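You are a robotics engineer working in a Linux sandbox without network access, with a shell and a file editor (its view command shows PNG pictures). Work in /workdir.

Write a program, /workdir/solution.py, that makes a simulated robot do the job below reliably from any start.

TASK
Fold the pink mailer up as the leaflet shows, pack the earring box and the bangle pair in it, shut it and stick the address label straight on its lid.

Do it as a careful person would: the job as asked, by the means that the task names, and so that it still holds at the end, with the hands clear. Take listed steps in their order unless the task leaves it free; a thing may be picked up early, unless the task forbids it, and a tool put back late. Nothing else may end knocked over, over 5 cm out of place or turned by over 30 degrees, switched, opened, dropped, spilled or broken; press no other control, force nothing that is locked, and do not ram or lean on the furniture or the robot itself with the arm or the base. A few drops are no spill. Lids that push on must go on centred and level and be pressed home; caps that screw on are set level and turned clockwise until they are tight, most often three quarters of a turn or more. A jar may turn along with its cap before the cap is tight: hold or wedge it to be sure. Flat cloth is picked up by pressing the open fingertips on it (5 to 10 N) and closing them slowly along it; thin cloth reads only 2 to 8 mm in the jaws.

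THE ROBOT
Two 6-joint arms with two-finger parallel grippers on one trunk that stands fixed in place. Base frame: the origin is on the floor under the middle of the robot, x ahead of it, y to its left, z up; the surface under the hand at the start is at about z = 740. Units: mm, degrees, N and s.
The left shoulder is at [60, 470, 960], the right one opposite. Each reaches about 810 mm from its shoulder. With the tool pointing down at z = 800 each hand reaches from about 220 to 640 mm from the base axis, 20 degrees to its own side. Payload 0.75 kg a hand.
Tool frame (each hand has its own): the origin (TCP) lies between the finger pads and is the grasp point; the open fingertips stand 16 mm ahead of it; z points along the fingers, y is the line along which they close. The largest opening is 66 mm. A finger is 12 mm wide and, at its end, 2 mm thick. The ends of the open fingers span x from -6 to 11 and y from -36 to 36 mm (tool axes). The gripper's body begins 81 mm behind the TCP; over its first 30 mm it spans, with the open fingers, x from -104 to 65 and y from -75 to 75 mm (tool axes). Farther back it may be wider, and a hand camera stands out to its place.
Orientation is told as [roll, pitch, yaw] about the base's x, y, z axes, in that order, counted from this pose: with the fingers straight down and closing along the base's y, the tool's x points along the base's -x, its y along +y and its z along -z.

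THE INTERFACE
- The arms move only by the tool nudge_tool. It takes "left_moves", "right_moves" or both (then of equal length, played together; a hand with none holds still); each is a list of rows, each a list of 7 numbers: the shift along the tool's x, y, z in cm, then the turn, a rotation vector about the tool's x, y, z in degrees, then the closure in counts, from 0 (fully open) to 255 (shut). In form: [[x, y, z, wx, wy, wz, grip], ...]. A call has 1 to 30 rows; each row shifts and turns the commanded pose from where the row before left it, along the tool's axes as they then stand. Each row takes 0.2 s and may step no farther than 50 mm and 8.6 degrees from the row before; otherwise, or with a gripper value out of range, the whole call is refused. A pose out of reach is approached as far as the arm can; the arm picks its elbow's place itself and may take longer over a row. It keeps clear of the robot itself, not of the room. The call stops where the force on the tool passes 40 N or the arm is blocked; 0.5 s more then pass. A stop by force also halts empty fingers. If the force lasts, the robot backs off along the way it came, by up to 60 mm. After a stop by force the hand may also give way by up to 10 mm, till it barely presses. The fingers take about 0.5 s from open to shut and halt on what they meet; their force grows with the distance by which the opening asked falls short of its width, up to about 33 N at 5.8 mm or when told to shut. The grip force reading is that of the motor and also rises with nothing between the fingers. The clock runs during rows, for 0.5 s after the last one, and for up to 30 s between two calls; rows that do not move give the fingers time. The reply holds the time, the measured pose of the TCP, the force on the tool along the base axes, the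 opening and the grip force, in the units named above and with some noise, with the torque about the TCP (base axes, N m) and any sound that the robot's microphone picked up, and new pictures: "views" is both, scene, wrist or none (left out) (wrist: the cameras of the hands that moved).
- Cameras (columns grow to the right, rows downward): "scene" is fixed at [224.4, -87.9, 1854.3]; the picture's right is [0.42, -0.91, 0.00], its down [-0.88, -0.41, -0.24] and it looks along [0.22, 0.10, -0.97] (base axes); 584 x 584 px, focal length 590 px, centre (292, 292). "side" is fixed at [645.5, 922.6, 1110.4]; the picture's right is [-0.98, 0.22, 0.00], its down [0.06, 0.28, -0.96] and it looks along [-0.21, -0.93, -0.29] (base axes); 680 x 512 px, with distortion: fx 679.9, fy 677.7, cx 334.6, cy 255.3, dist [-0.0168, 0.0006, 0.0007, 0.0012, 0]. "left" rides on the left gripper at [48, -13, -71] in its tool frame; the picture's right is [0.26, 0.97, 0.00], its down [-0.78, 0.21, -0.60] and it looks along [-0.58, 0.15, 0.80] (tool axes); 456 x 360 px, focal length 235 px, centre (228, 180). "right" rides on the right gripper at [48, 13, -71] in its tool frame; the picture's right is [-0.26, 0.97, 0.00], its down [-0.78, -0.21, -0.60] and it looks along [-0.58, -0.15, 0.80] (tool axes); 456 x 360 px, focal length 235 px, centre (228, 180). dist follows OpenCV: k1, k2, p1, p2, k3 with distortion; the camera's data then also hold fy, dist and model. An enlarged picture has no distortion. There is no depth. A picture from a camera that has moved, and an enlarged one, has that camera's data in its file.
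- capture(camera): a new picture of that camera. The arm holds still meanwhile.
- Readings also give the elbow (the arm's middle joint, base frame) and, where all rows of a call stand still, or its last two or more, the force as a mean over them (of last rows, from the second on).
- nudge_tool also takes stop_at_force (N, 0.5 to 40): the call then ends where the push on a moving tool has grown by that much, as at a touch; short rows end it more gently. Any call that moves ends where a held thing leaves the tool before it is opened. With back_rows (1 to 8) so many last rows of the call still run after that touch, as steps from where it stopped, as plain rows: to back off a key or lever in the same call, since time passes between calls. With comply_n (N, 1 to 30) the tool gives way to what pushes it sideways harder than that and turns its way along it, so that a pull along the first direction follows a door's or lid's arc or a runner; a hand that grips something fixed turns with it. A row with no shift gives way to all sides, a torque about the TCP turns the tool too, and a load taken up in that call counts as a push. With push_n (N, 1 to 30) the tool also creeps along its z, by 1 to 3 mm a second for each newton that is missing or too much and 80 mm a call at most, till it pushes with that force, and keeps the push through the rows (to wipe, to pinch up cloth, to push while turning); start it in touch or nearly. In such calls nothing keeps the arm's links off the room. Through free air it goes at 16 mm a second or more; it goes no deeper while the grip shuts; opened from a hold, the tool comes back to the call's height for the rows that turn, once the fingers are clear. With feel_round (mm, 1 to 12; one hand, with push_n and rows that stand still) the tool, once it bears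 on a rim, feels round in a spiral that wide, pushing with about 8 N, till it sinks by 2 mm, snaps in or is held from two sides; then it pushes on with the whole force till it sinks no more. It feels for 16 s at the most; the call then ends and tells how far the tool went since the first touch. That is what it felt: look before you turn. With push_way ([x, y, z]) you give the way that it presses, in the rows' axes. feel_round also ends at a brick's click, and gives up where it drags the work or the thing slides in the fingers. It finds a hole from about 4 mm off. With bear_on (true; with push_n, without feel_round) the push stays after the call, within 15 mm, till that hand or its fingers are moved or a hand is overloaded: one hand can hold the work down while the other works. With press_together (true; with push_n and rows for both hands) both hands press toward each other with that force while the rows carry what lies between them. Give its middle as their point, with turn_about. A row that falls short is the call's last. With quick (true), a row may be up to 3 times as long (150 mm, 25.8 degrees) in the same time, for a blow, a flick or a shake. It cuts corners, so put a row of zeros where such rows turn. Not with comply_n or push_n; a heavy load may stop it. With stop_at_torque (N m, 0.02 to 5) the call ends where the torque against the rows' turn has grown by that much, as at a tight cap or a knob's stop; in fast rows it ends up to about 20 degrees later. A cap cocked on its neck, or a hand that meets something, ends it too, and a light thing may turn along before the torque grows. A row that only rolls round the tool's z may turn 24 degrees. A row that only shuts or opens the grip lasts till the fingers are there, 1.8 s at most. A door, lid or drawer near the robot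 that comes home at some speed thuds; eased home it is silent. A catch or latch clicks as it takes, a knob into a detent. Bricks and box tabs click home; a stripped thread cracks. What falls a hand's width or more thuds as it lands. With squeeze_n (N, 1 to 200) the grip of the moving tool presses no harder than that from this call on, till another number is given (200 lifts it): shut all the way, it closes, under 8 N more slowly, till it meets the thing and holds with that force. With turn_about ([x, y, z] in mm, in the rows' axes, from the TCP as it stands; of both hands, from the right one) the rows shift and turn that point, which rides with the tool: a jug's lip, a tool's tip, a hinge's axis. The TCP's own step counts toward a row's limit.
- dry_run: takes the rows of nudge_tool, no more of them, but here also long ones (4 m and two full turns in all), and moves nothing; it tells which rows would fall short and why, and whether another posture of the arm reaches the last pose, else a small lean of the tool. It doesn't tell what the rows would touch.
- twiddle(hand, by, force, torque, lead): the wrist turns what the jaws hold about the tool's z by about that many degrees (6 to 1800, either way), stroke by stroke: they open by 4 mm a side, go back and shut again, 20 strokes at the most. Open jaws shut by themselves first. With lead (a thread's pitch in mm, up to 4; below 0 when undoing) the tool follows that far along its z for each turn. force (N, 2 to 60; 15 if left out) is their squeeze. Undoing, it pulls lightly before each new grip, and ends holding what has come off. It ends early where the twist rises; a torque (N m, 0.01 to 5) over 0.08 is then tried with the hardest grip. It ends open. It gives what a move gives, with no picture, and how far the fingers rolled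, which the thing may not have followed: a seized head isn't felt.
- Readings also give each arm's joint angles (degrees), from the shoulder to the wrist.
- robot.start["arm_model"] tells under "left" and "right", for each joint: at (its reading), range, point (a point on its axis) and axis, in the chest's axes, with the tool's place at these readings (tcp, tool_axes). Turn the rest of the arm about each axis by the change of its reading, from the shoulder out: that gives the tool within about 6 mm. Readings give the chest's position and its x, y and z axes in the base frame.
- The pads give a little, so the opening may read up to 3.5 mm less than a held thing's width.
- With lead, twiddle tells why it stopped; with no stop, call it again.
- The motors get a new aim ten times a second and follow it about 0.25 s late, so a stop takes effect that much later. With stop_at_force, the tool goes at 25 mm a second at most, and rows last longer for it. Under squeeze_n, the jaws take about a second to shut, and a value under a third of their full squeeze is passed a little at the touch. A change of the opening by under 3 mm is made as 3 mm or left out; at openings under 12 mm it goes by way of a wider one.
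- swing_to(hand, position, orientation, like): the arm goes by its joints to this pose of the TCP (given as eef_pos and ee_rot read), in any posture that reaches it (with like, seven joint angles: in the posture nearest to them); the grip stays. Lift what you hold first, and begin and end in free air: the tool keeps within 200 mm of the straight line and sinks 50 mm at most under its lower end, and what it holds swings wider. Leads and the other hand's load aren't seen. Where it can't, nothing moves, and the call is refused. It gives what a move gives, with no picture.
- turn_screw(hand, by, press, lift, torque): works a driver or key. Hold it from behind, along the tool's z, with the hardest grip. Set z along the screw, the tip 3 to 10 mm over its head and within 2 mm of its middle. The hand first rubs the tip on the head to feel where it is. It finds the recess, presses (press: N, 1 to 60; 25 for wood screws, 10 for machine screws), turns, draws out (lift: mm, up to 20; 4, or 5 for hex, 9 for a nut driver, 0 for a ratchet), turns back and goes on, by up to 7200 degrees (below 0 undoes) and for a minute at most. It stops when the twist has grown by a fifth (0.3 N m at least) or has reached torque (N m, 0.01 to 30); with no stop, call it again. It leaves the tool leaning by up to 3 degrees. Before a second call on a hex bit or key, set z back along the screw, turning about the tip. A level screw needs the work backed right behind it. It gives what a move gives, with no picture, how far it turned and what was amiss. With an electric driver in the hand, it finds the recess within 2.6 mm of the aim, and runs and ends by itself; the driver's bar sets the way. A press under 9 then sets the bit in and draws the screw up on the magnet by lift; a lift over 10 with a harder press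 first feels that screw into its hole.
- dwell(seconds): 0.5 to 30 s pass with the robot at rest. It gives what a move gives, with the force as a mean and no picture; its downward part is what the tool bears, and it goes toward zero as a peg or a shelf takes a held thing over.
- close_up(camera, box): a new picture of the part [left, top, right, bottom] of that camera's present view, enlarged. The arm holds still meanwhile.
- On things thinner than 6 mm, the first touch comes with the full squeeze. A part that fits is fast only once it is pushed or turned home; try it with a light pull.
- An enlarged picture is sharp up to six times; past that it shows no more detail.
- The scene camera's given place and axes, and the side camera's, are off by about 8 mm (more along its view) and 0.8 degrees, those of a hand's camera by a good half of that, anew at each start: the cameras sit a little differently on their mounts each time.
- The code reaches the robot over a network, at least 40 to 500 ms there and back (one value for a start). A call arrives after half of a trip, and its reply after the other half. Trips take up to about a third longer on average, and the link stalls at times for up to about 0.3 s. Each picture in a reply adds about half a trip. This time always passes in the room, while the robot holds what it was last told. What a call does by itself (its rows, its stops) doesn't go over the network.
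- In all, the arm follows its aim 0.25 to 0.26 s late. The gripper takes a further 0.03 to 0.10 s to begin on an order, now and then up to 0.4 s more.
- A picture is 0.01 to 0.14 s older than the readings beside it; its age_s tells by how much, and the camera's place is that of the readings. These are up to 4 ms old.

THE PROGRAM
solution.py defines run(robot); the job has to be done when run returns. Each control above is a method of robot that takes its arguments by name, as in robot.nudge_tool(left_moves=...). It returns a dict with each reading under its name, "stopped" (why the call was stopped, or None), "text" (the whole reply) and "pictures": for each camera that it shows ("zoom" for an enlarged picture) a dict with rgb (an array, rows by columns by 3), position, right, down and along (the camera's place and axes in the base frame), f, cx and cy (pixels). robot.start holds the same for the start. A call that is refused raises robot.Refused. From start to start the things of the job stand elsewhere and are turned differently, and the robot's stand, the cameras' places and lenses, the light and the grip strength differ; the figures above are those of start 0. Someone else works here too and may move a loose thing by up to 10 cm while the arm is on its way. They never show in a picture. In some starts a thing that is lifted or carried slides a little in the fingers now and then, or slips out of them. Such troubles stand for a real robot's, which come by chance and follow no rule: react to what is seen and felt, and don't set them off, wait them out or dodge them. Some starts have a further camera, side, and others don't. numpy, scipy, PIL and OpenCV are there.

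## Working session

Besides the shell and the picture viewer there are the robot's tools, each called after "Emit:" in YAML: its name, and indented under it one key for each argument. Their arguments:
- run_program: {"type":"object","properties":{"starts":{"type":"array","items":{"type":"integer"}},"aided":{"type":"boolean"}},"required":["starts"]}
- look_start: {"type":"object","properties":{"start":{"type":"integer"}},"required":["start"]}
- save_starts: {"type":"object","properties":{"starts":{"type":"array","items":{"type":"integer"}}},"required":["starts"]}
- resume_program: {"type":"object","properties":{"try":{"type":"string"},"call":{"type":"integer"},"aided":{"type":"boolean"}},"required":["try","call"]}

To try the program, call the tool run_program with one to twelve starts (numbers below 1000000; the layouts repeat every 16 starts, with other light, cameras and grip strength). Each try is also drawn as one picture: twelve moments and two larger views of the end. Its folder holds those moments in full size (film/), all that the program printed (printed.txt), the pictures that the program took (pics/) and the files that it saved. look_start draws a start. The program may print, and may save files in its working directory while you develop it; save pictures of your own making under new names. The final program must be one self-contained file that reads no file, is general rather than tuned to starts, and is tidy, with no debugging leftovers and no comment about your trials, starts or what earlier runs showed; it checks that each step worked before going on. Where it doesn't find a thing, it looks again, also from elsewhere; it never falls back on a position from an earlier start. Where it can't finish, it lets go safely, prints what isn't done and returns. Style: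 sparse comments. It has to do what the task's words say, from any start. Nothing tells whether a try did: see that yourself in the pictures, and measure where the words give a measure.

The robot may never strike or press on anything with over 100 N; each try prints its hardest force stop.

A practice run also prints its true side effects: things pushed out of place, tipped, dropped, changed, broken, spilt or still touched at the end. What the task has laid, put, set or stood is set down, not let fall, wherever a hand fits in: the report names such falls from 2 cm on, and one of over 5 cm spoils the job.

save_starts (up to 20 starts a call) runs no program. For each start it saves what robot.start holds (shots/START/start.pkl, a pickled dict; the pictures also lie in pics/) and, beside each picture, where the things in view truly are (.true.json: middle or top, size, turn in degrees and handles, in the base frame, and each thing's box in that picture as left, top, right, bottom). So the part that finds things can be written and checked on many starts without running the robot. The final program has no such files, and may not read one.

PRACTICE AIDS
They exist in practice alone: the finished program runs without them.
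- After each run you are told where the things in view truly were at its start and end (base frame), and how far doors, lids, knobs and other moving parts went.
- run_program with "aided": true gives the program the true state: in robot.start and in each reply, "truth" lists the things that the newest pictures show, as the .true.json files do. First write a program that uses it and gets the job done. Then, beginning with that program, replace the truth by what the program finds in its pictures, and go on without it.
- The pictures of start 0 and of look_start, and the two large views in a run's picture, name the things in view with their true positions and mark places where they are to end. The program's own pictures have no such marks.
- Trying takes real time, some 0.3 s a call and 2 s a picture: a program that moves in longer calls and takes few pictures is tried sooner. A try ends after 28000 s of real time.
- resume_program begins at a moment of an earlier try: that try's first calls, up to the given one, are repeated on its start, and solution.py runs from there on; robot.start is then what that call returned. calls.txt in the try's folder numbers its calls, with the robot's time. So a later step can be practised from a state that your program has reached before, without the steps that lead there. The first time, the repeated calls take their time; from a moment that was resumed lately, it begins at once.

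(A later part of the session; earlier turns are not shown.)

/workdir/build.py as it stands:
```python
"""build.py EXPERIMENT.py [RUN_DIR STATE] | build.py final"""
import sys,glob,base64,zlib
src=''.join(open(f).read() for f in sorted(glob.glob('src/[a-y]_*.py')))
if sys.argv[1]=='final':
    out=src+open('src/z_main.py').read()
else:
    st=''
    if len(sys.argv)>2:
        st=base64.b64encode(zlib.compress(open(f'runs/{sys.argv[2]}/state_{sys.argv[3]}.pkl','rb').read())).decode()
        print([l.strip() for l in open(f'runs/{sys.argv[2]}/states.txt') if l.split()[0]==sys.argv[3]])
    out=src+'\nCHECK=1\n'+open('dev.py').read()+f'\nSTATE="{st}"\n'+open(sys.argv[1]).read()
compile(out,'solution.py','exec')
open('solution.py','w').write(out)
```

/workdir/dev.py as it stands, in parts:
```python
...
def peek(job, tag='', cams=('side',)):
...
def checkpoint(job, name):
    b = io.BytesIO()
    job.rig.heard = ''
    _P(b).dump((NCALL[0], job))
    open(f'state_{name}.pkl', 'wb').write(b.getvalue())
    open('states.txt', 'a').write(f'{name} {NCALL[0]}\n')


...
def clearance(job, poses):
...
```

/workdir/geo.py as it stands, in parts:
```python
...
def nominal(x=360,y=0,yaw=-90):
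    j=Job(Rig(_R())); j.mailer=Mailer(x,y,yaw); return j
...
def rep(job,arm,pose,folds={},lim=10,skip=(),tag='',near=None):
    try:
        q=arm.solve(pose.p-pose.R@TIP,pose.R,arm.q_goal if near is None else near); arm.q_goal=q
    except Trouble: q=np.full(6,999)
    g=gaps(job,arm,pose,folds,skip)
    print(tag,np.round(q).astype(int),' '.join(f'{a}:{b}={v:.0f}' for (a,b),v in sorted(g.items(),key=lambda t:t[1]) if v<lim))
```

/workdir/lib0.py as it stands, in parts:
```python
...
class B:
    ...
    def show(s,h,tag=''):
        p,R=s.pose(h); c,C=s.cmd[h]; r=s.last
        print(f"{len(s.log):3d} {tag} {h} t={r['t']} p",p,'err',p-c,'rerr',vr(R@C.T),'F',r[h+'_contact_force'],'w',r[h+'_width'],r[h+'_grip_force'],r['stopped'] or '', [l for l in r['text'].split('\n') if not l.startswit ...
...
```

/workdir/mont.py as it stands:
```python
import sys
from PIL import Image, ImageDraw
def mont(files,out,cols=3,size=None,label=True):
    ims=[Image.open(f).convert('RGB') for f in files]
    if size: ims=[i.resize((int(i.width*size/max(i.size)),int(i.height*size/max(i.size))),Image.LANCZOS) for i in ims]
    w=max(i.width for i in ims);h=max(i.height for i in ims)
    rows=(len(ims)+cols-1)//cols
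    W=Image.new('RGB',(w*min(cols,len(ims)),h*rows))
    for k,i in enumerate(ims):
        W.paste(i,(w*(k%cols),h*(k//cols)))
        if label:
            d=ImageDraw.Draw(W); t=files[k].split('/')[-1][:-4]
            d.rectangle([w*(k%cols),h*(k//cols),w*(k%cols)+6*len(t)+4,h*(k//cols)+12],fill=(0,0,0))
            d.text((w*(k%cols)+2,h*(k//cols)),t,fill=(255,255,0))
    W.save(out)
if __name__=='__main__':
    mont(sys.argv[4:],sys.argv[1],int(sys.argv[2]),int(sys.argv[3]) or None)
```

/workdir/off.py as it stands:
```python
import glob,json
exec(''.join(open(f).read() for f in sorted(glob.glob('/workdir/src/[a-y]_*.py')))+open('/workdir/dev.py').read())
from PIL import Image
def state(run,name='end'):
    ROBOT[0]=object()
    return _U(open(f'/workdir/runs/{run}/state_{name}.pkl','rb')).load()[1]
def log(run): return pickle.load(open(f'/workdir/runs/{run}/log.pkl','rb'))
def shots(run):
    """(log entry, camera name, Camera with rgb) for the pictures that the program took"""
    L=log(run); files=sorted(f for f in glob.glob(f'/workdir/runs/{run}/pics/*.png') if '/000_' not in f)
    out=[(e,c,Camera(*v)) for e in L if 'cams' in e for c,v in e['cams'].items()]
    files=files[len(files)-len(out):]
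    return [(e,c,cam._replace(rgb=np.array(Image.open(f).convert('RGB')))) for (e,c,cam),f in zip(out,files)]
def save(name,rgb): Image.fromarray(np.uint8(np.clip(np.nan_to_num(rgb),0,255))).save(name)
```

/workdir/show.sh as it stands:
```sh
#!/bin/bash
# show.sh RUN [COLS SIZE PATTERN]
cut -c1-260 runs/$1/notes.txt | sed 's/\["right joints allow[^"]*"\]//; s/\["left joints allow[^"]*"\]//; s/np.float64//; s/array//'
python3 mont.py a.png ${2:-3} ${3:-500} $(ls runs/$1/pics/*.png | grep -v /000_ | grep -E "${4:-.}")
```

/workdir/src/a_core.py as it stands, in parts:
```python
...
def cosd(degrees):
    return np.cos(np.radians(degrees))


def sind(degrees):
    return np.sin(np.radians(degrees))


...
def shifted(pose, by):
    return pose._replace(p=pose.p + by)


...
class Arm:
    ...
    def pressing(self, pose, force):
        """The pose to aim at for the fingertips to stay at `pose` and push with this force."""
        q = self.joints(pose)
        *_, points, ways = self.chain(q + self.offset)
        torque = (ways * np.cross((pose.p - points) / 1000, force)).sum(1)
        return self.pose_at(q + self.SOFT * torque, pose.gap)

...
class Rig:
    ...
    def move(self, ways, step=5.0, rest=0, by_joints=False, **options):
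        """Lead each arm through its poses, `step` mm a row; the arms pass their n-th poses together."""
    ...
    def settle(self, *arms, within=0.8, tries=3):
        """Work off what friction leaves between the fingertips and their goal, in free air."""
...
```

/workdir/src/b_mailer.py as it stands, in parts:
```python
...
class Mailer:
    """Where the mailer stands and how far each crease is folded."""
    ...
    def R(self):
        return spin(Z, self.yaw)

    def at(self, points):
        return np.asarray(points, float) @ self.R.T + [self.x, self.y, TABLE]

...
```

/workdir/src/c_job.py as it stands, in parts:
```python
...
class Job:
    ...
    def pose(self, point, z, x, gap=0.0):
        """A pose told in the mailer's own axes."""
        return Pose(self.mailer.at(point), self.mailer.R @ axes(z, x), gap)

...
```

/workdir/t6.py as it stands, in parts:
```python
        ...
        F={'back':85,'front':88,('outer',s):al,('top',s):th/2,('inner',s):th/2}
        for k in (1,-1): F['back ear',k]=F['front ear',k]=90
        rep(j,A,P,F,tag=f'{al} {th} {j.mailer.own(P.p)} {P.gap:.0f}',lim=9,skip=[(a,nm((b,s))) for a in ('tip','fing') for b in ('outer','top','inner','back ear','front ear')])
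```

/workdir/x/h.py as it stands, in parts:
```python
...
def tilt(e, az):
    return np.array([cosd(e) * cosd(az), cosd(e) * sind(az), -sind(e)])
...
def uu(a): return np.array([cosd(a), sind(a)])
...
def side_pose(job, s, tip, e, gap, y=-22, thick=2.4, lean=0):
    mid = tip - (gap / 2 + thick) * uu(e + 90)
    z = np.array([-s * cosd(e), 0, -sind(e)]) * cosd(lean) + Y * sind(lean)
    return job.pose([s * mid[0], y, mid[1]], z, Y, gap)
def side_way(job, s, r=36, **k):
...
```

```bash
cd /workdir; ./show.sh 028_start3 5 380
```

```text
138 366.16530307468815 24.045024848072075 -92.21670185762818 [37.3 26. 120.8 89.8 30.4 141.5]
146 slid r 64.7 ang -0 z -0.2 side -1.5 F [11 -3 10]
147 pried r 64.1 ang 61 z 56.2 side 0.5 F [7 -2 6]
147 pried L [-147.1 -3.7 2. ] miss [4.3 13.4 17.2] w 0.0 F [-2 -1 24] | R [149.8 -21.5 64.6] miss [6. 5.7 3.4] w 64.5 F [7 -2 6] 
148  truth: Lbe=-9 Lfe=-11 Lt=2 Rbe=74 Rfe=75 Ri=54 Rt=10 | [-0.9 8.2 2. ] 1 0
149 free R [195.4 -22.4 63.4] miss [-0.7 -0.4 -0.2] w 64.0 F [-2 2 -2] 
150  truth: Lbe=-9 Lfe=-11 Lw=1 Lt=2 Rbe=74 Rfe=75 Ri=24 | [-0.9 8.2 2. ] 1 0
151 behind R [227.2 -24.4 4.3] miss [2. -2.4 -0. ] w 0.0 F [1 -2 2] 
152  truth: Lbe=-9 Lfe=-11 Lw=1 Lt=2 Rbe=74 Rfe=75 Ri=24 | [-0.9 8.2 2. ] 1 0
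153 (0, 25) R [213.5 -21.6 3.4] miss [0.3 0.4 1.1] w 0.0 F [3 -1 1] 
154  truth: Lbe=-9 Lfe=-11 Lw=1 Lt=2 Rbe=74 Rfe=75 Ri=24 | [-0.9 8.2 2. ] 1 0
155 (0, 45) R [204.5 -21.8 20.5] miss [3.2 0.2 -0.4] w 0.0 F [2 -1 -1] 
156  truth: Lbe=-9 Lfe=-11 Lw=1 Lt=2 Rbe=74 Rfe=75 Ri=33 Rt=4 | [-0.9 8.2 2. ] 1 0
157 (4, 65) R [183.6 -22. 40.5] miss [3.9 -0. -0.4] w 0.0 F [1 -1 0] 
158  truth: Lbe=-9 Lfe=-11 Lw=1 Lt=2 Rbe=74 Rfe=75 Ri=52 Ro=2 Rt=10 | [-0.9 8.2 2. ] 1 0
159 (15, 80) R [152.4 -21.4 57.8] miss [3. 0.6 -0.9] w 0.0 F [4 -2 1] 
160  truth: Lbe=-9 Lfe=-11 Lt=2 Rbe=74 Rfe=75 Ri=71 Ro=10 Rt=12 | [-0.9 8.2 2. ] 1 0
161 (35, 80) R [128.2 -21.2 75.2] miss [3.2 0.8 -1.6] w 0.0 F [4 -2 1] 
162  truth: Lbe=-9 Lfe=-11 Lo=4 Lt=2 Rbe=74 Rfe=75 Ri=92 Ro=13 Rt=12 | [-1.9 8.2 8. ] 1 4
163 (55, 80) R [105.5 -22.3 83.4] miss [1.8 -0.3 0.4] w 14.7 F [3 -1 1] 
164  truth: Lbe=-9 Lfe=-11 Lt=2 Rbe=74 Rfe=75 Ri=49 | [-0.9 8.2 2. ] 1 0
165 (72, 80) R [92.8 -21.9 76.7] miss [0.7 0.1 0.1] w 45.4 F [3 -3 0] 
166  truth: Lbe=-9 Lfe=-11 Lt=2 Rbe=74 Rfe=75 Ri=49 | [-0.9 8.2 2. ] 1 0
167 (85, 85) R [78.6 -22.9 64.8] miss [0.6 -0.9 0.2] w 58.4 F [3 -2 1] 
168  truth: F=79 Lbe=-9 Lfe=-11 Lt=2 Rbe=74 Rfe=75 | [-0.9 8.2 2. ] 1 0
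169 (90, 95) R [64.8 -21.4 58.6] miss [1. 0.6 0.8] w 47.0 F [3 -2 0] 
170  truth: F=79 Lbe=-9 Lfe=-11 Lt=2 Rbe=74 Rfe=85 | [-0.9 8.2 2. ] 1 0
171 (90, 112) R [65.6 -21.7 48.8] miss [1.1 0.3 1.1] w 47.0 F [3 -2 1] 
172  truth: F=80 Lbe=-9 Lfe=-11 Lt=2 Rbe=74 Rfe=83 Ri=49 | [-0.9 8.2 2. ] 1 0
173 (90, 130) R [68.5 -21.2 40. ] miss [1.5 0.8 0.7] w 39.3 F [3 -3 1] 
174  truth: F=80 Lbe=-9 Lfe=-11 Lt=2 Rbe=74 Rfe=83 Ri=49 | [-0.9 8.2 2. ] 1 0
175 (90, 148) R [71.7 -21.7 33.9] miss [0.8 0.3 0.8] w 30.4 F [3 -2 0] 
176  truth: F=79 Lbe=-9 Lfe=-11 Lt=2 Rbe=74 Rfe=84 Ri=49 | [-0.9 8.2 2. ] 1 0
177 (90, 165) R [76.9 -21.4 29.8] miss [1.4 0.6 0.7] w 20.4 F [3 -2 0] 
178  truth: F=79 Lbe=-9 Lfe=-11 Lt=2 Rbe=74 Rfe=84 Ri=49 | [-0.9 8.2 2. ] 1 0
179 squeezed R [81.7 -20.8 29.3] miss [1.2 1.2 -0.7] w 2.9 F [-6 2 1] 
182  truth: F=78 Lbe=-9 Lfe=-11 Lo=-11 Lt=8 Rbe=74 Rfe=89 Ri=49 Ro=3 | [-1.9 8.2 6. ] 1 3
183 end R [83.1 -21.4 109.2] miss [2.6 0.6 -0.8] w 29.8 F [-1 1 -2] 
185  truth: F=78 Lbe=-9 Lfe=-11 Lt=2 Rbe=74 Rfe=75 | [-0.9 8.2 2. ] 1 0
```

View /workdir/a.png

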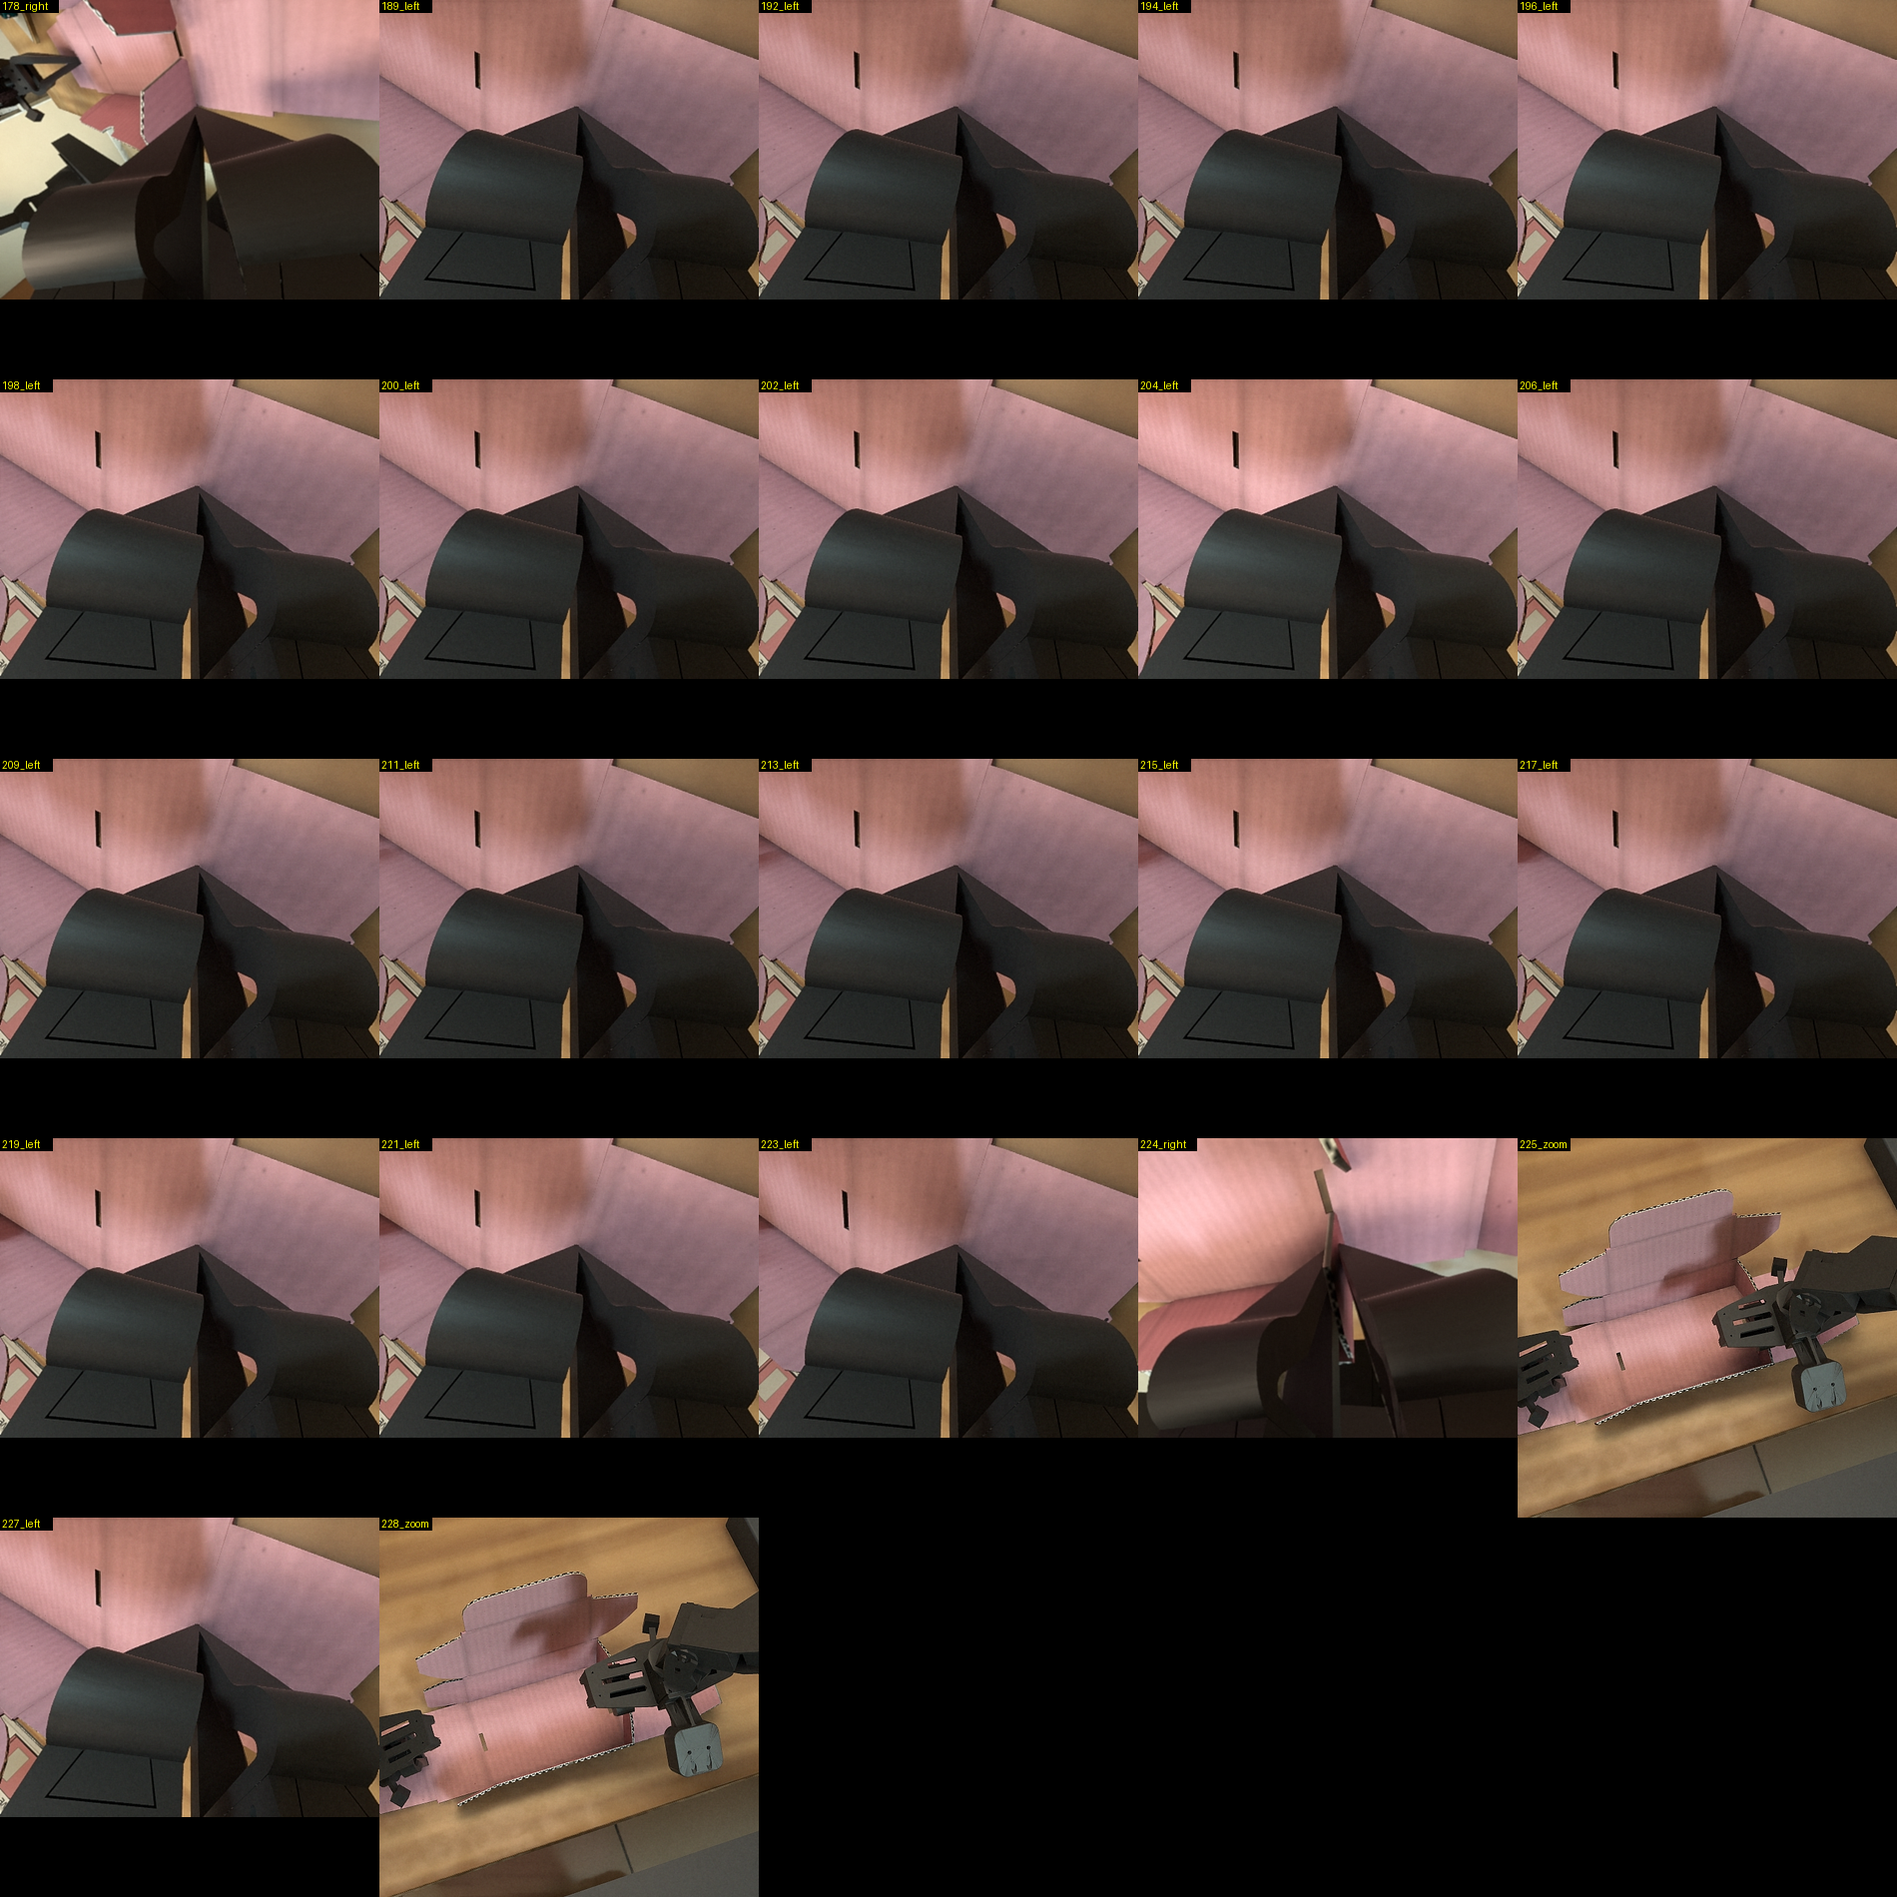

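```bash
cd /workdir; cat >> x/h.py <<'E'
def wall_grip(job, arm, gap, x=35, e=62, up=0, z=42):
    s = -arm.side
    return job.pose([s * x, -51.5, z + up], [-s * cosd(e), 0, -sind(e)], -s * X, gap)
E
cat > t1.py <<'E'
from geo import *
for y0 in (24,-130,-60,80):
  job=nominal(366,y0); L,R=job.left,job.right; print('y0',y0)
  for e in (50,62,75):
    L.q_goal=np.array([50,30,100,0,50,100.])
    H=wall_grip(job,L,4,e=e); rep(job,L,H,{'front':90,'back':85,('front ear',-1):85,('back ear',-1):85},lim=20,skip=('tip','fing'),tag=e)
    if y0==24: print('   ',[round(clearance(job,{L:H,R:P})['hands']) for *_,P in side_way(job,1)[5:]])
E
python3 t1.py
```

```text
y0 24
50 [ 47  29 116  83  26  62] 
    [120, 108, 89, 77, 74, 66, 59, 58]
62 [ 50  29 109  43  26 104] 
    [102, 87, 69, 60, 55, 46, 38, 37]
75 [ 54  31 100  14  38 134] 
    [79, 65, 47, 38, 35, 26, 18, 15]
y0 -130
50 [ 59  46  82  50  25 108] 
62 [ 61  48  71  22  38 137] 
75 [ 63  55  53   8  59 150] 
y0 -60
50 [54 37 99 68 24 85] 
62 [ 57  38  91  30  31 124] 
75 [ 60  42  78  10  47 144] 
y0 80
50 [ 40  25 125  87  30  51] 
62 [ 45  24 119  51  25  90] 
75 [ 49  25 111  18  34 125] 
```

```bash
cd /workdir; cat >> x/h.py <<'E'
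def side_point(al, th, r, off=1.45):
    top = max(min(th / 4, 12), th - 90)
    return np.array([83.3, 1.45]) + 62.9 * uu(al) + 7 * uu(al + top) + r * uu(al + th) + off * uu(al + th - 90)
def pad_pose(job, s, tip, e, gap, y=-22):
    mid = tip + gap / 2 * uu(e + 90)
    return job.pose([s * mid[0], y, mid[1]], [-s * cosd(e), 0, -sind(e)], Y, gap)
def hold_wall(job, arm):
    rig = job.rig
    rig.move({arm: wall_grip(job, arm, 44, up=70)}, step=25, by_joints=True)
    rig.move({arm: wall_grip(job, arm, 44)}, step=12); rig.settle(arm)
    rig.move({arm: wall_grip(job, arm, 0)}, step=5, rest=2)
    rig.move({arm: arm.pressing(wall_grip(job, arm, 0), -10 * Z)}, step=5)
def roll_way(job, s, r=36):
    W = []
    for al, th in [(30, 20), (50, 25), (70, 27)]:
        W.append((al, th, side_pose(job, s, side_point(al, th, 60) - (60 - r) * uu(97), 70, 0)))
    for al, th, e, gap in [(88, 35, 70, 0), (90, 55, 70, 0), (90, 75, 68, 25), (88, 88, 66, 58)]:
        W.append((al, th, side_pose(job, s, side_point(al, th, r), e, gap)))
    for th, e in [(98, 66), (112, 68), (130, 72), (148, 77), (165, 80)]:
        tip = side_point(90, th, r); gap = (85.5 - tip[0]) / sind(e)
        W.append((90, th, side_pose(job, s, tip, e, gap, thick=0)))
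    return W
E
cat > x/e17.py <<'E'
def experiment(job):
    rig=job.rig; L,R=job.left,job.right; s=1
    box=[[0,-60,0],[220,60,0],[80,0,120]]
    rig.move({L:shifted(L.here,90*Z)},step=12); hold_wall(job,L)
    edge=lambda th,gap: pad_pose(job,s,side_point(0,th,60)-22*uu(70),70,gap)
    rig.move({R:[shifted(R.here,45*Z),shifted(edge(24,30),job.mailer.R@[12,0,45]),shifted(edge(24,30),job.mailer.R@[10,0,2])]},step=12); peek(job,'behind',(box,))
    rig.move({R:[edge(t,30) for t in (24,40,55,70)]},step=7)
    grip=lambda al,e,gap=2.9: pad_pose(job,s,side_point(al,e-al,38),e,gap)._replace(gap=0 if gap<3 else gap)
    rig.move({R:grip(0,70)},step=4,rest=2); peek(job,'pinched',(box,))
    for al in (20,40,60,75):
        rig.move({R:[grip(a,70+a/7.5) for a in (al-10,al)]},step=7); peek(job,al,(box,))
    P=grip(60,78)
    rig.move({R:[P,P._replace(gap=30),shifted(P._replace(gap=30),job.mailer.R@[25,0,45])]},step=9); peek(job,'free',(box,))
    checkpoint(job,'raised')
    W=roll_way(job,s); P=W[0][2]
    rig.move({R:[shifted(P,job.mailer.R@[20,0,70]),shifted(P,job.mailer.R@[14,0,0])]},step=14)
    for al,th,P in W:
        rig.move({R:P},step=6); peek(job,(al,th),('right',))
    checkpoint(job,'rolled')
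    rig.move({R:job.pose([80.5,-22,30],tilt(80,180),Y,0)},step=4,rest=3); peek(job,'squeezed',('right',))
    rig.move({R:[job.pose([80.5,-22,30],tilt(80,180),Y,30),job.pose([95,-22,110],tilt(80,180),Y,30),job.pose([200,-22,130],tilt(80,180),Y,30)]},step=12); peek(job,'end',(box,))
E
cat runs/028_start3/states.txt; cat x/h.py x/e17.py > x/_.py; python3 build.py x/_.py 028_start3 behind
```

```text
behind 152
rolled 178
end 185
['behind 152']
```

Emit:
resume_program:
  try: "028_start3"
  call: 152
  aided: true

```text
start 3: the program ran to its end; ended at 339 s after 52 calls; force stops 0; side effects: mailer front is still touched; picture: runs/029_start3/film.png
truly, at the start (base frame, mm): pink mailer middle [362.0, 34.0, 741.0], turned -92.0 degrees; earring box middle [585.0, 383.0, 760.0], turned -49.0 degrees; pink mailer inside top [366.0, 33.0, 743.0], turned -92.0 degrees; bangle pair middle [499.0, 322.0, 761.0], turned -55.0 degrees; address label middle [447.0, -332.0, 815.0], turned -85.0 degrees; pink mailer left inner wall middle [369.0, 217.0, 741.0], turned to -0.0 degrees (shut 90.0, open 0.0); pink mailer left wall top middle [368.0, 183.0, 741.0], turned to -0.0 degrees (shut 90.0, open 0.0); pink mailer left outer wall middle [366.0, 148.0, 741.0], turned to -0.0 degrees (shut 90.0, open 0.0); pink mailer left front ear middle [284.0, 139.0, 741.0], turned to -0.0 degrees (shut 90.0, open 0.0); pink mailer left back ear middle [447.0, 133.0, 741.0], turned to 0.0 degrees (shut 90.0, open 0.0); pink mailer left lid wing middle [530.0, 122.0, 741.0], turned to 0.0 degrees (shut 90.0, open 0.0); pink mailer front wall middle [279.0, 37.0, 741.0], turned to 0.0 degrees (shut 90.0, open 0.0); pink mailer right front ear middle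 [277.0, -66.0, 741.0], turned to -0.0 degrees (shut 90.0, open 0.0); pink mailer back wall middle [445.0, 30.0, 741.0], turned to -0.0 degrees (shut 90.0, open 0.0); order board middle [540.0, 351.0, 745.0], turned -55.0 degrees; pink mailer right outer wall middle [358.0, -81.0, 741.0], turned to -0.0 degrees (shut 90.0, open 0.0)
truly, at the end (base frame, mm): pink mailer middle [373.0, 27.0, 742.0], turned -93.0 degrees; earring box middle [585.0, 383.0, 760.0], turned -49.0 degrees; pink mailer inside top [377.0, 26.0, 743.0], turned -93.0 degrees; bangle pair middle [499.0, 322.0, 761.0], turned -55.0 degrees; address label middle [447.0, -332.0, 815.0], turned -85.0 degrees; pink mailer front wall middle [322.0, 29.0, 773.0], turned to 89.9 degrees (shut 90.0, open 0.0); pink mailer left front ear middle [323.0, 132.0, 772.0], turned to -10.7 degrees (shut 90.0, open 0.0); pink mailer left outer wall middle [379.0, 142.0, 742.0], turned to 0.8 degrees (shut 90.0, open 0.0); pink mailer right inner wall middle [367.0, -90.0, 824.0], turned to 57.8 degrees (shut 90.0, open 0.0); pink mailer right wall top middle [367.0, -99.0, 792.0], turned to 3.7 degrees (shut 90.0, open 0.0); pink mailer back wall middle [436.0, 23.0, 771.0], turned to 69.4 degrees (shut 90.0, open 0.0); pink mailer left wall top middle [381.0, 176.0, 742.0], turned to 0.5 degrees (shut 90.0, open 0.0); pink mailer right front ear middle [340.0, -53.0, 772.0], turned to 86.0 degrees (shut 90.0, open 0.0); pink mailer left back ear middle [444.0, 125.0, 768.0], turned to -8.7 degrees (shut 90.0, open 0.0); pink mailer left inner wall middle [383.0, 210.0, 743.0], turned to 0.1 degrees (shut 90.0, open 0.0); pink mailer right outer wall middle [368.0, -77.0, 766.0], turned to 49.5 degrees (shut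 90.0, open 0.0)
truly, parts that move: pink mailer left inner wall turns from 90 (shut) to 0 (open) degrees: -0 at the start, -0 to 0.1 on the way, 0.1 at the end; pink mailer left wall top turns from 90 (shut) to 0 (open) degrees: -0 at the start, -0 to 2.2 on the way, 0.5 at the end; pink mailer left outer wall turns from 90 (shut) to 0 (open) degrees: -0 at the start, -0.1 to 2.8 on the way, 0.8 at the end; pink mailer left front ear turns from 90 (shut) to 0 (open) degrees: -0 at the start, -10.8 to -0 on the way, -10.7 at the end; pink mailer left back ear turns from 90 (shut) to 0 (open) degrees: 0 at the start, -8.7 to 0 on the way, -8.7 at the end; pink mailer left lid wing turns from 90 (shut) to 0 (open) degrees: 0 at the start, 0 to 1.2 on the way, 1.2 at the end; pink mailer front wall turns from 90 (shut) to 0 (open) degrees: 0 at the start, 0 to 90.3 on the way, 89.9 at the end; pink mailer right front ear turns from 90 (shut) to 0 (open) degrees: -0 at the start, -0 to 90.1 on the way, 86 at the end
```

```bash
cd /workdir; cat > show.sh <<'E'
#!/bin/bash
# show.sh RUN [COLS SIZE PATTERN]
cut -c1-260 runs/$1/notes.txt | sed 's/\["right joints allow[^"]*"\]//; s/\["left joints allow[^"]*"\]//; s/np.float64//; s/array//'
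N=$(python3 -c "
import pickle
print(sum(len(e.get('cams',{})) for e in pickle.load(open('runs/$1/log.pkl','rb'))))")
python3 mont.py a.png ${2:-3} ${3:-500} $(ls runs/$1/pics/*.png | grep -v /000_ | sort -V | tail -n $N | grep -E "${4:-.}")
E
./show.sh 029_start3 6 300; cat mont.py
```

```text
161 behind L [-37.6 -53.6 38.6] miss [4.7 4.6 10.2] w 1.9 F [-1 1 12] | R [199.9 -23.6 10.8] miss [3. -1.6 -0.9] w 30.4 F [2 -2 1] 
162  truth: B=76 F=90 Lbe=-9 Lfe=-11 Rbe=74 Rfe=75 Ri=22 | [-1.8 5.2 2. ] -1 0
164 pinched R [162.2 -23.5 40.5] miss [-3.8 -1.5 1.9] w 1.9 F [-5 1 0] 
165  truth: B=76 F=90 Lbe=-9 Lfe=-11 Rbe=74 Rfe=75 Ri=48 Ro=11 Rt=10 | [-1.8 4.2 2. ] -1 0
166 20 L [-35.2 -56. 39.3] miss [7. 2.1 10.9] w 2.1 F [2 -1 14] | R [157.9 -24.1 61.3] miss [-1.7 -2.1 -1.7] w 1.9 F [-4 2 -7] 
167  truth: B=76 F=88 Lfe=-11 Lo=1 Rbe=74 Rfe=77 Ri=37 Ro=25 Rt=7 | [1.2 3.3 3. ] -1 1
168 40 L [-35.6 -54.9 40.1] miss [6.6 3.3 11.8] w 1.9 F [0 1 14] | R [143.9 -23.9 82.4] miss [-1.8 -1.9 -1.5] w 1.9 F [-2 -1 -7] 
169  truth: B=76 F=89 Lfe=-11 Lo=2 Rbe=74 Rfe=84 Ri=26 Ro=43 Rt=3 | [2.2 3.3 5. ] -1 2
170 60 R [129.1 -23.1 95.1] miss [3.4 -1.1 -4.3] w 1.9 F [1 -1 -5] 
171  truth: B=75 F=90 Lfe=-11 Lo=3 Rbe=77 Rfe=86 Ri=18 Ro=56 | [2.2 3.3 5. ] -1 3
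172 75 L [-36.1 -54.2 40.4] miss [6.2 4. 12.1] w 1.9 F [1 0 13] | R [112.2 -21.7 102.8] miss [4.3 0.3 -3.6] w 1.9 F [3 -2 -2] 
173  truth: B=74 F=90 Lfe=-11 Lo=3 Rbe=82 Rfe=88 Ri=10 Ro=70 Rt=-2 | [1.2 4.3 5. ] 0 3
174 free L [-36.4 -55.4 38.3] miss [5.9 2.8 10. ] w 1.9 F [3 0 10] | R [150.3 -22.2 145.1] miss [-0.3 -0.2 0.7] w 29.8 F [-2 3 0] 
175  truth: B=74 F=90 Lbe=-9 Lfe=-11 Rfe=83 Ri=25 Ro=31 Rt=1 | [0.3 2.3 2. ] -1 0
177 (30, 20) R [189.2 -23.1 57.5] miss [0.8 -1.1 0.2] w 0.0 F [2 -2 1] 
178  truth: B=74 F=90 Lbe=-9 Lfe=-11 Rbe=74 Rfe=83 Ri=25 Ro=31 Rt=1 | [0.3 2.3 1. ] -1 0
179 (50, 25) R [150.2 -22.4 89.7] miss [0.5 -0.4 1.3] w 0.0 F [1 -1 -1] 
180  truth: B=74 F=90 Lfe=-11 Rbe=74 Rfe=85 Ri=29 Ro=46 Rt=2 | [0.3 2.3 1. ] -1 0
181 (70, 27) R [107.9 -21.5 101.7] miss [2.1 0.5 -0.8] w 0.0 F [3 -2 0] 
182  truth: B=73 F=90 Lfe=-11 Rbe=79 Rfe=87 Ri=37 Ro=63 Rt=6 | [0.3 2.3 1. ] -1 0
183 (88, 35) R [70.4 -20.6 101.1] miss [1.9 1.4 -0.3] w 0.0 F [3 -1 0] 
184  truth: B=73 F=90 Lfe=-11 Rbe=87 Rfe=89 Ri=38 Ro=83 Rt=7 | [-0.7 2.2 2. ] -1 0
185 (90, 55) R [55.2 -20.2 94.2] miss [-0.3 1.8 2. ] w 0.0 F [3 -3 2] 
186  truth: B=73 F=90 Lfe=-11 Rbe=89 Rfe=89 Ri=46 Ro=89 Rt=9 | [-0.7 2.2 1. ] -1 0
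187 (90, 75) R [56.8 -20.6 81.5] miss [-4.4 1.4 5.1] w 24.6 F [-2 0 5] 
188  truth: B=73 F=90 Lfe=-11 Rbe=88 Rfe=89 Ri=65 Ro=86 Rt=14 | [-0.7 2.2 1. ] -1 0
189 (88, 88) R [67.3 -21.9 79.3] miss [-9.8 0.1 16.9] w 57.5 F [-2 0 9] 
190  truth: B=72 F=90 Lfe=-11 Rbe=79 Rfe=87 Ri=99 Ro=64 Rt=14 | [-0.7 2.2 1. ] -1 0
191 (90, 98) R [54.9 -20.9 77.1] miss [-10.9 1.1 18.3] w 42.8 F [3 -3 14] 
192  truth: B=74 F=90 Lfe=-11 Rbe=117 Rfe=89 Ri=99 Ro=81 Rt=13 | [-0.7 2.2 1. ] -1 0
193 (90, 112) R [50.6 -20.9 75.8] miss [-15.5 1.1 24.9] w 42.4 F [2 -5 18] 
194  truth: B=76 F=90 Lfe=-11 Rbe=127 Rfe=89 Ri=98 Ro=85 Rt=13 | [-0.7 2.2 1. ] -1 0
195 (90, 130) R [46.9 -20.9 72.6] miss [-21. 1.1 30.6] w 38.0 F [1 -4 21] 
196  truth: B=78 F=90 Lfe=-11 Rbe=140 Rfe=89 Ri=98 Ro=89 Rt=13 | [-0.7 2.2 1. ] -1 0
197 (90, 148) R [49.1 -20.7 68.6] miss [-22.2 1.3 33.6] w 27.3 F [0 -3 22] 
198  truth: B=79 F=90 Lfe=-11 Rbe=142 Rfe=90 Ri=97 Ro=90 Rt=14 | [-0.7 2.2 1. ] -1 0
199 (90, 165) R [51. -20. 66.] miss [-24.6 2. 36. ] w 18.3 F [0 -4 24] 
200  truth: B=78 F=90 Lfe=-11 Rbe=141 Rfe=90 Ri=96 Ro=90 Rt=15 | [-0.7 2.2 1. ] -1 0
201 squeezed R [58.6 -19.3 62.3] miss [-21.9 2.7 32.3] w 0.0 F [-6 1 16] 
202  truth: B=76 F=90 Lfe=-11 Rbe=131 Rfe=89 Ri=99 Ro=88 Rt=12 | [-0.7 2.2 1. ] -1 0
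203 end R [199.8 -22.3 130.5] miss [-0.2 -0.3 0.5] w 30.0 F [-2 1 0] 
204  truth: B=69 F=90 Lbe=-9 Lfe=-11 Rfe=86 Ri=58 Ro=50 Rt=4 | [-0.7 2.2 2. ] -1 0
import sys
from PIL import Image, ImageDraw
def mont(files,out,cols=3,size=None,label=True):
    ims=[Image.open(f).convert('RGB') for f in files]
    if size: ims=[i.resize((int(i.width*size/max(i.size)),int(i.height*size/max(i.size))),Image.LANCZOS) for i in ims]
    w=max(i.width for i in ims);h=max(i.height for i in ims)
    rows=(len(ims)+cols-1)//cols
    W=Image.new('RGB',(w*min(cols,len(ims)),h*rows))
    for k,i in enumerate(ims):
        W.paste(i,(w*(k%cols),h*(k//cols)))
        if label:
            d=ImageDraw.Draw(W); t=files[k].split('/')[-1][:-4]
            d.rectangle([w*(k%cols),h*(k//cols),w*(k%cols)+6*len(t)+4,h*(k//cols)+12],fill=(0,0,0))
            d.text((w*(k%cols)+2,h*(k//cols)),t,fill=(255,255,0))
    W.save(out)
if __name__=='__main__':
    mont(sys.argv[4:],sys.argv[1],int(sys.argv[2]),int(sys.argv[3]) or None)
```

View /workdir/a.png

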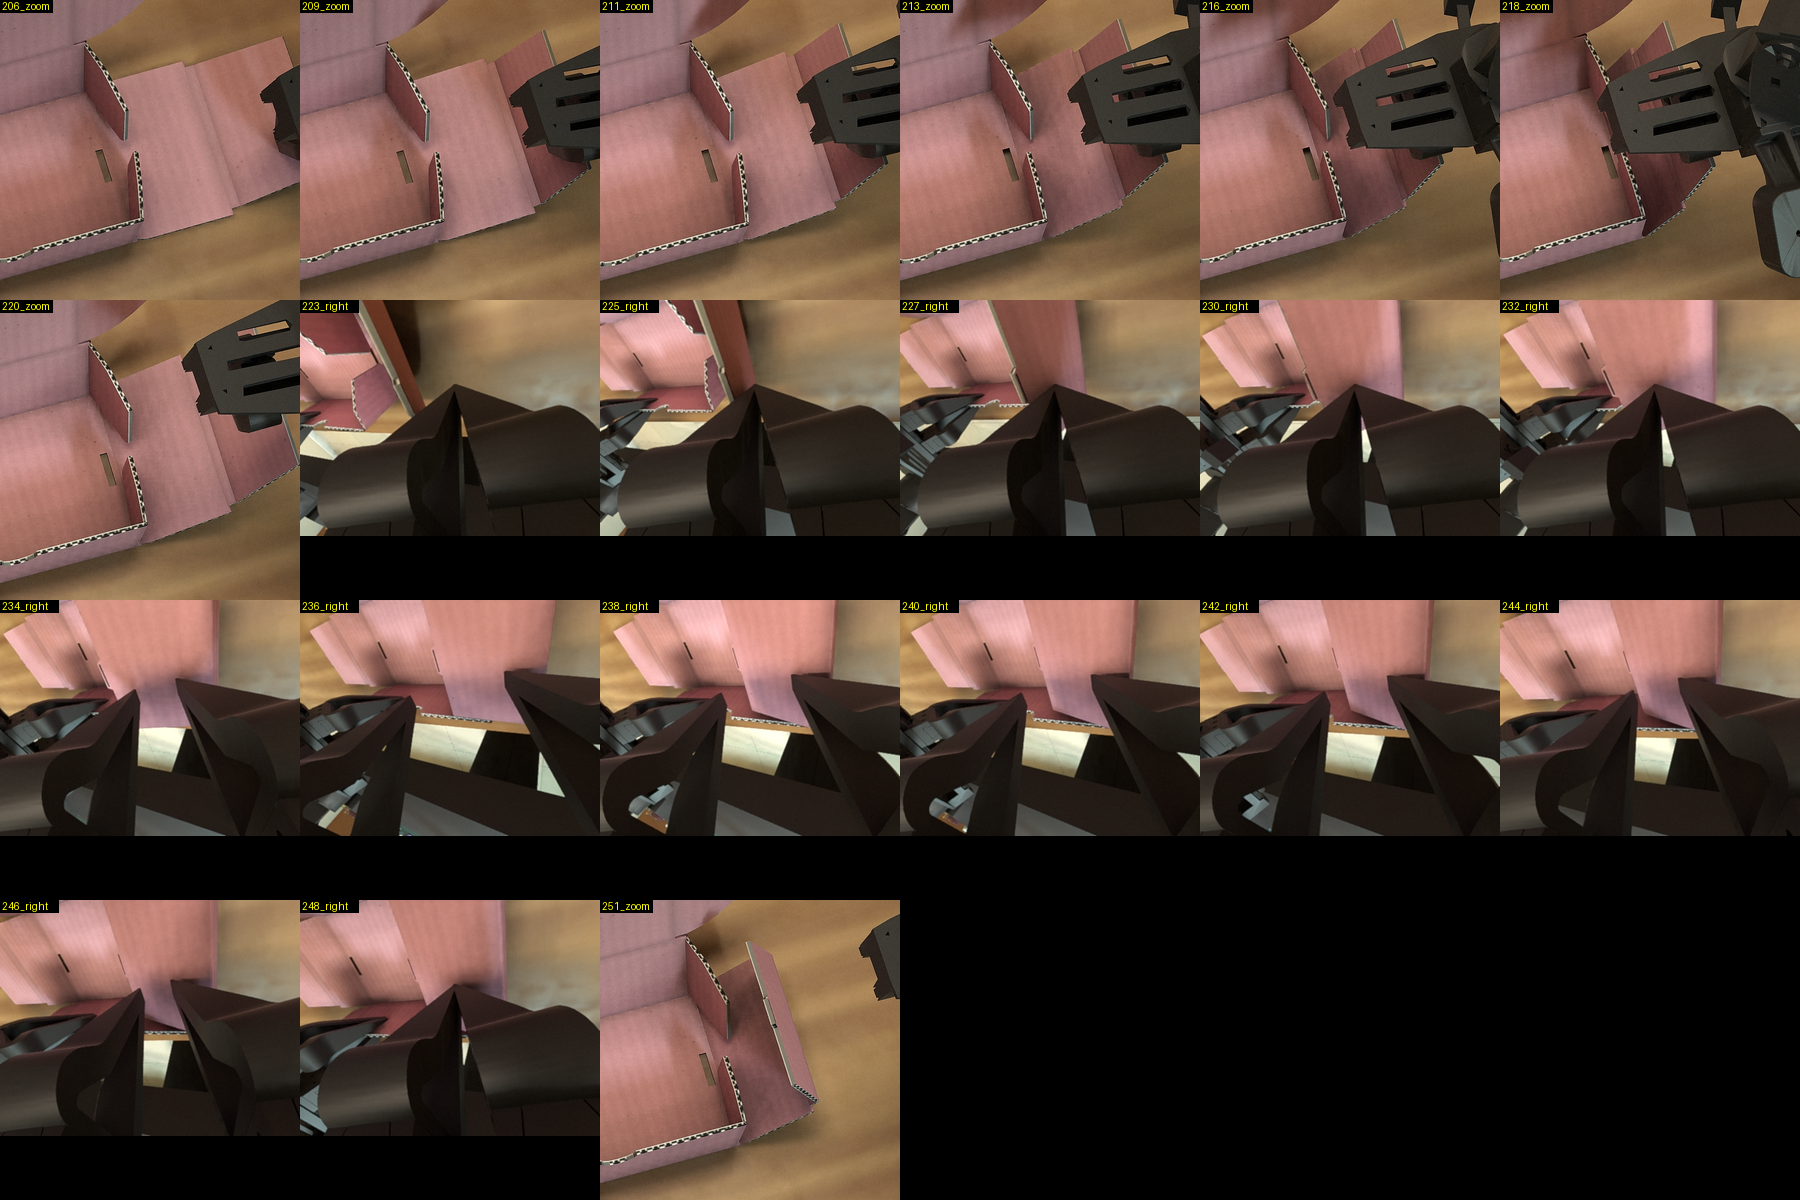

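```bash
cd /workdir; cat runs/029_start3/states.txt; grep -h truth runs/025_start3/notes.txt runs/026_start3/notes.txt runs/027_start3/notes.txt | cut -c1-110 | sed 's/truth: //' ; cat >> x/h.py <<'E'
def roll_way(job, s, r=38):
    W = []
    for al, th in [(30, 20), (50, 25), (70, 27)]:
        W.append((al, th, side_pose(job, s, side_point(al, th, 60) - (60 - r) * uu(97), 70, 66)))
    for al, th, e in [(88, 35, 70), (90, 55, 69), (90, 75, 67)]:
        W.append((al, th, side_pose(job, s, side_point(al, th, r), e, 66)))
    for th, e, o in [(92, 66, 5), (112, 68, 0), (130, 72, 0), (148, 77, 0), (165, 80, 0)]:
        tip = side_point(90, th, r); gap = (85.5 + o - tip[0]) / sind(e)
        W.append((90, th, side_pose(job, s, tip, e, gap, thick=0)))
    return W
E
cat > x/e18.py <<'E'
def experiment(job):
    rig=job.rig; L,R=job.left,job.right; s=1
    m=job.mailer; job.mailer=Mailer(*m.at([0.5,-4,0])[:2],m.yaw-1.5)
    box=[[0,-60,0],[220,60,0],[80,0,120]]; wide=[[-90,-60,0],[120,120,0],[80,0,120]]
    T=lambda x,y,z=125: job.pose([x,y,z],tilt(55,180),Y,0)
    rig.move({R:[T(165,0,150),T(165,115),T(110,115)]},step=16); rig.move({R:T(110,48)},step=8); peek(job,'tap',(wide,))
    rig.move({R:[T(110,100),T(175,100)]},step=16); peek(job,'tapped',(wide,))
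    W=roll_way(job,s); P=W[0][2]
    rig.move({R:[shifted(P,job.mailer.R@[14,0,80]),shifted(P,job.mailer.R@[14,0,0])]},step=14)
    rig.move({R:[w[2] for w in W[:3]]},step=8); peek(job,'up',('right',))
    checkpoint(job,'up')
    for al,th,P in W[3:]:
        rig.move({R:P},step=6); peek(job,(al,th),('right',))
    checkpoint(job,'rolled')
    rig.move({R:job.pose([80.5,-22,30],tilt(80,180),Y,0)},step=4,rest=3); peek(job,'squeezed',('right',))
    rig.move({R:[job.pose([80.5,-22,30],tilt(80,180),Y,30),job.pose([95,-22,110],tilt(80,180),Y,30),job.pose([200,-22,130],tilt(80,180),Y,30)]},step=12); peek(job,'end',(box,))
E
cat x/h.py x/e18.py > x/_.py; python3 build.py x/_.py 029_start3 raised
```

```text
raised 175
rolled 200
end 204
79  B=146 Lbe=-23 Li=2 Lw=1 Lo=-4 Lt=1 Rbe=-37 Ro=1 | [-1.6 6.8 3. ] 0 1
82  Lbe=-9 Lfe=1 Lw=1 Rbe=-9 | [-1.6 6.8 1. ] 0 0
95  Lbe=-9 Lfe=1 Lw=1 Rbe=-9 | [-1.2 6.8 2. ] 0 0
109  B=85 F=25 Lbe=-9 Lfe=4 Lw=1 Lo=6 Rfe=1 | [-2.5 13.7 10. ] 3 6
111  B=83 F=6 Lbe=-9 Lfe=1 Lw=1 Rfe=1 | [-1.5 13.8 2. ] 3 0
114  Lbe=-9 Lfe=1 Lw=1 Lt=1 Rfe=23 | [-1.2 6.8 2. ] -1 0
120  F=147 Lbe=-9 Lfe=-27 Lt=2 Rbe=-9 Rfe=-43 Ro=1 | [-4.5 13.7 1. ] 1 0
123  Lbe=-9 Lfe=-11 Lw=1 Lt=2 Rfe=-11 | [-3.4 11.7 2. ] 0 0
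128  B=78 F=85 Lbe=-9 Lfe=-11 Lt=2 Rbe=131 Rfe=-11 | [-3.4 11.7 2. ] 0 0
130  Lbe=-9 Lfe=-11 Lt=2 Rbe=74 Rfe=-11 | [-3.4 11.7 2. ] 0 0
135  B=78 F=79 Lbe=-9 Lfe=-11 Lt=2 Rbe=74 Rfe=131 | [-3.4 11.7 2. ] 0 0
137  Lbe=-9 Lfe=-11 Lt=2 Rbe=74 Rfe=75 | [-3.4 11.7 2. ] 0 0
138  Lbe=-9 Lfe=-11 Lt=2 Rbe=74 Rfe=75 | [-3.4 11.7 2. ] 0 0
148  Lbe=-9 Lw=1 Rbe=74 Rfe=75 | [-0.9 7.2 1. ] 0 0
150  Lbe=31 Lfe=-11 Lw=14 Rbe=74 Rfe=75 | [-0.9 7.2 2. ] 0 1
152  Lbe=81 Lfe=-11 Lw=71 Rbe=74 Rfe=75 | [-0.9 7.2 2. ] 0 1
154  B=92 Lbe=116 Lfe=-11 Lw=100 Rbe=74 Rfe=75 Ro=1 | [-0.9 7.2 3. ] 0 1
156  B=90 Lbe=138 Lfe=-11 Lw=109 Rbe=74 Rfe=75 Ro=4 | [-0.9 7.2 7. ] 0 4
158  B=86 Lbe=158 Lfe=-11 Lw=119 Rbe=74 Rfe=75 Ro=4 | [-0.9 7.2 7. ] 0 4
160  B=86 Lbe=159 Lfe=-11 Lw=120 Rbe=74 Rfe=75 Ro=4 | [-0.9 7.2 7. ] 0 4
162  Lbe=92 Lfe=-11 Lw=69 Rbe=74 Rfe=75 | [-0.9 7.2 2. ] 0 0
166  Lbe=92 Lfe=-7 Rbe=74 Rfe=75 | [-0.9 7.2 2. ] 0 0
168  F=93 Lbe=92 Lfe=43 Rbe=74 Rfe=75 | [-0.9 7.2 2. ] 0 0
170  F=90 Lbe=92 Lfe=88 Rbe=74 Rfe=75 | [-0.9 7.2 2. ] 0 0
172  B=82 F=86 Lbe=92 Lfe=114 Rbe=74 Rfe=75 | [-0.9 7.2 1. ] 0 0
174  B=82 F=82 Lbe=92 Lfe=133 Rbe=74 Rfe=75 | [-0.9 7.2 1. ] 0 0
176  B=82 F=79 Lbe=92 Lfe=151 Rbe=74 Rfe=75 | [-0.9 7.2 1. ] 0 0
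178  B=82 F=79 Lbe=92 Lfe=152 Rbe=74 Rfe=75 | [-0.9 7.2 1. ] 0 0
180  F=79 Lbe=92 Lfe=88 Rbe=74 Rfe=75 | [-0.9 7.2 2. ] 0 0
183  Lbe=92 Lfe=88 Lw=69 Rbe=74 Rfe=75 | [-0.9 7.2 1. ] 0 0
['raised 175']
```

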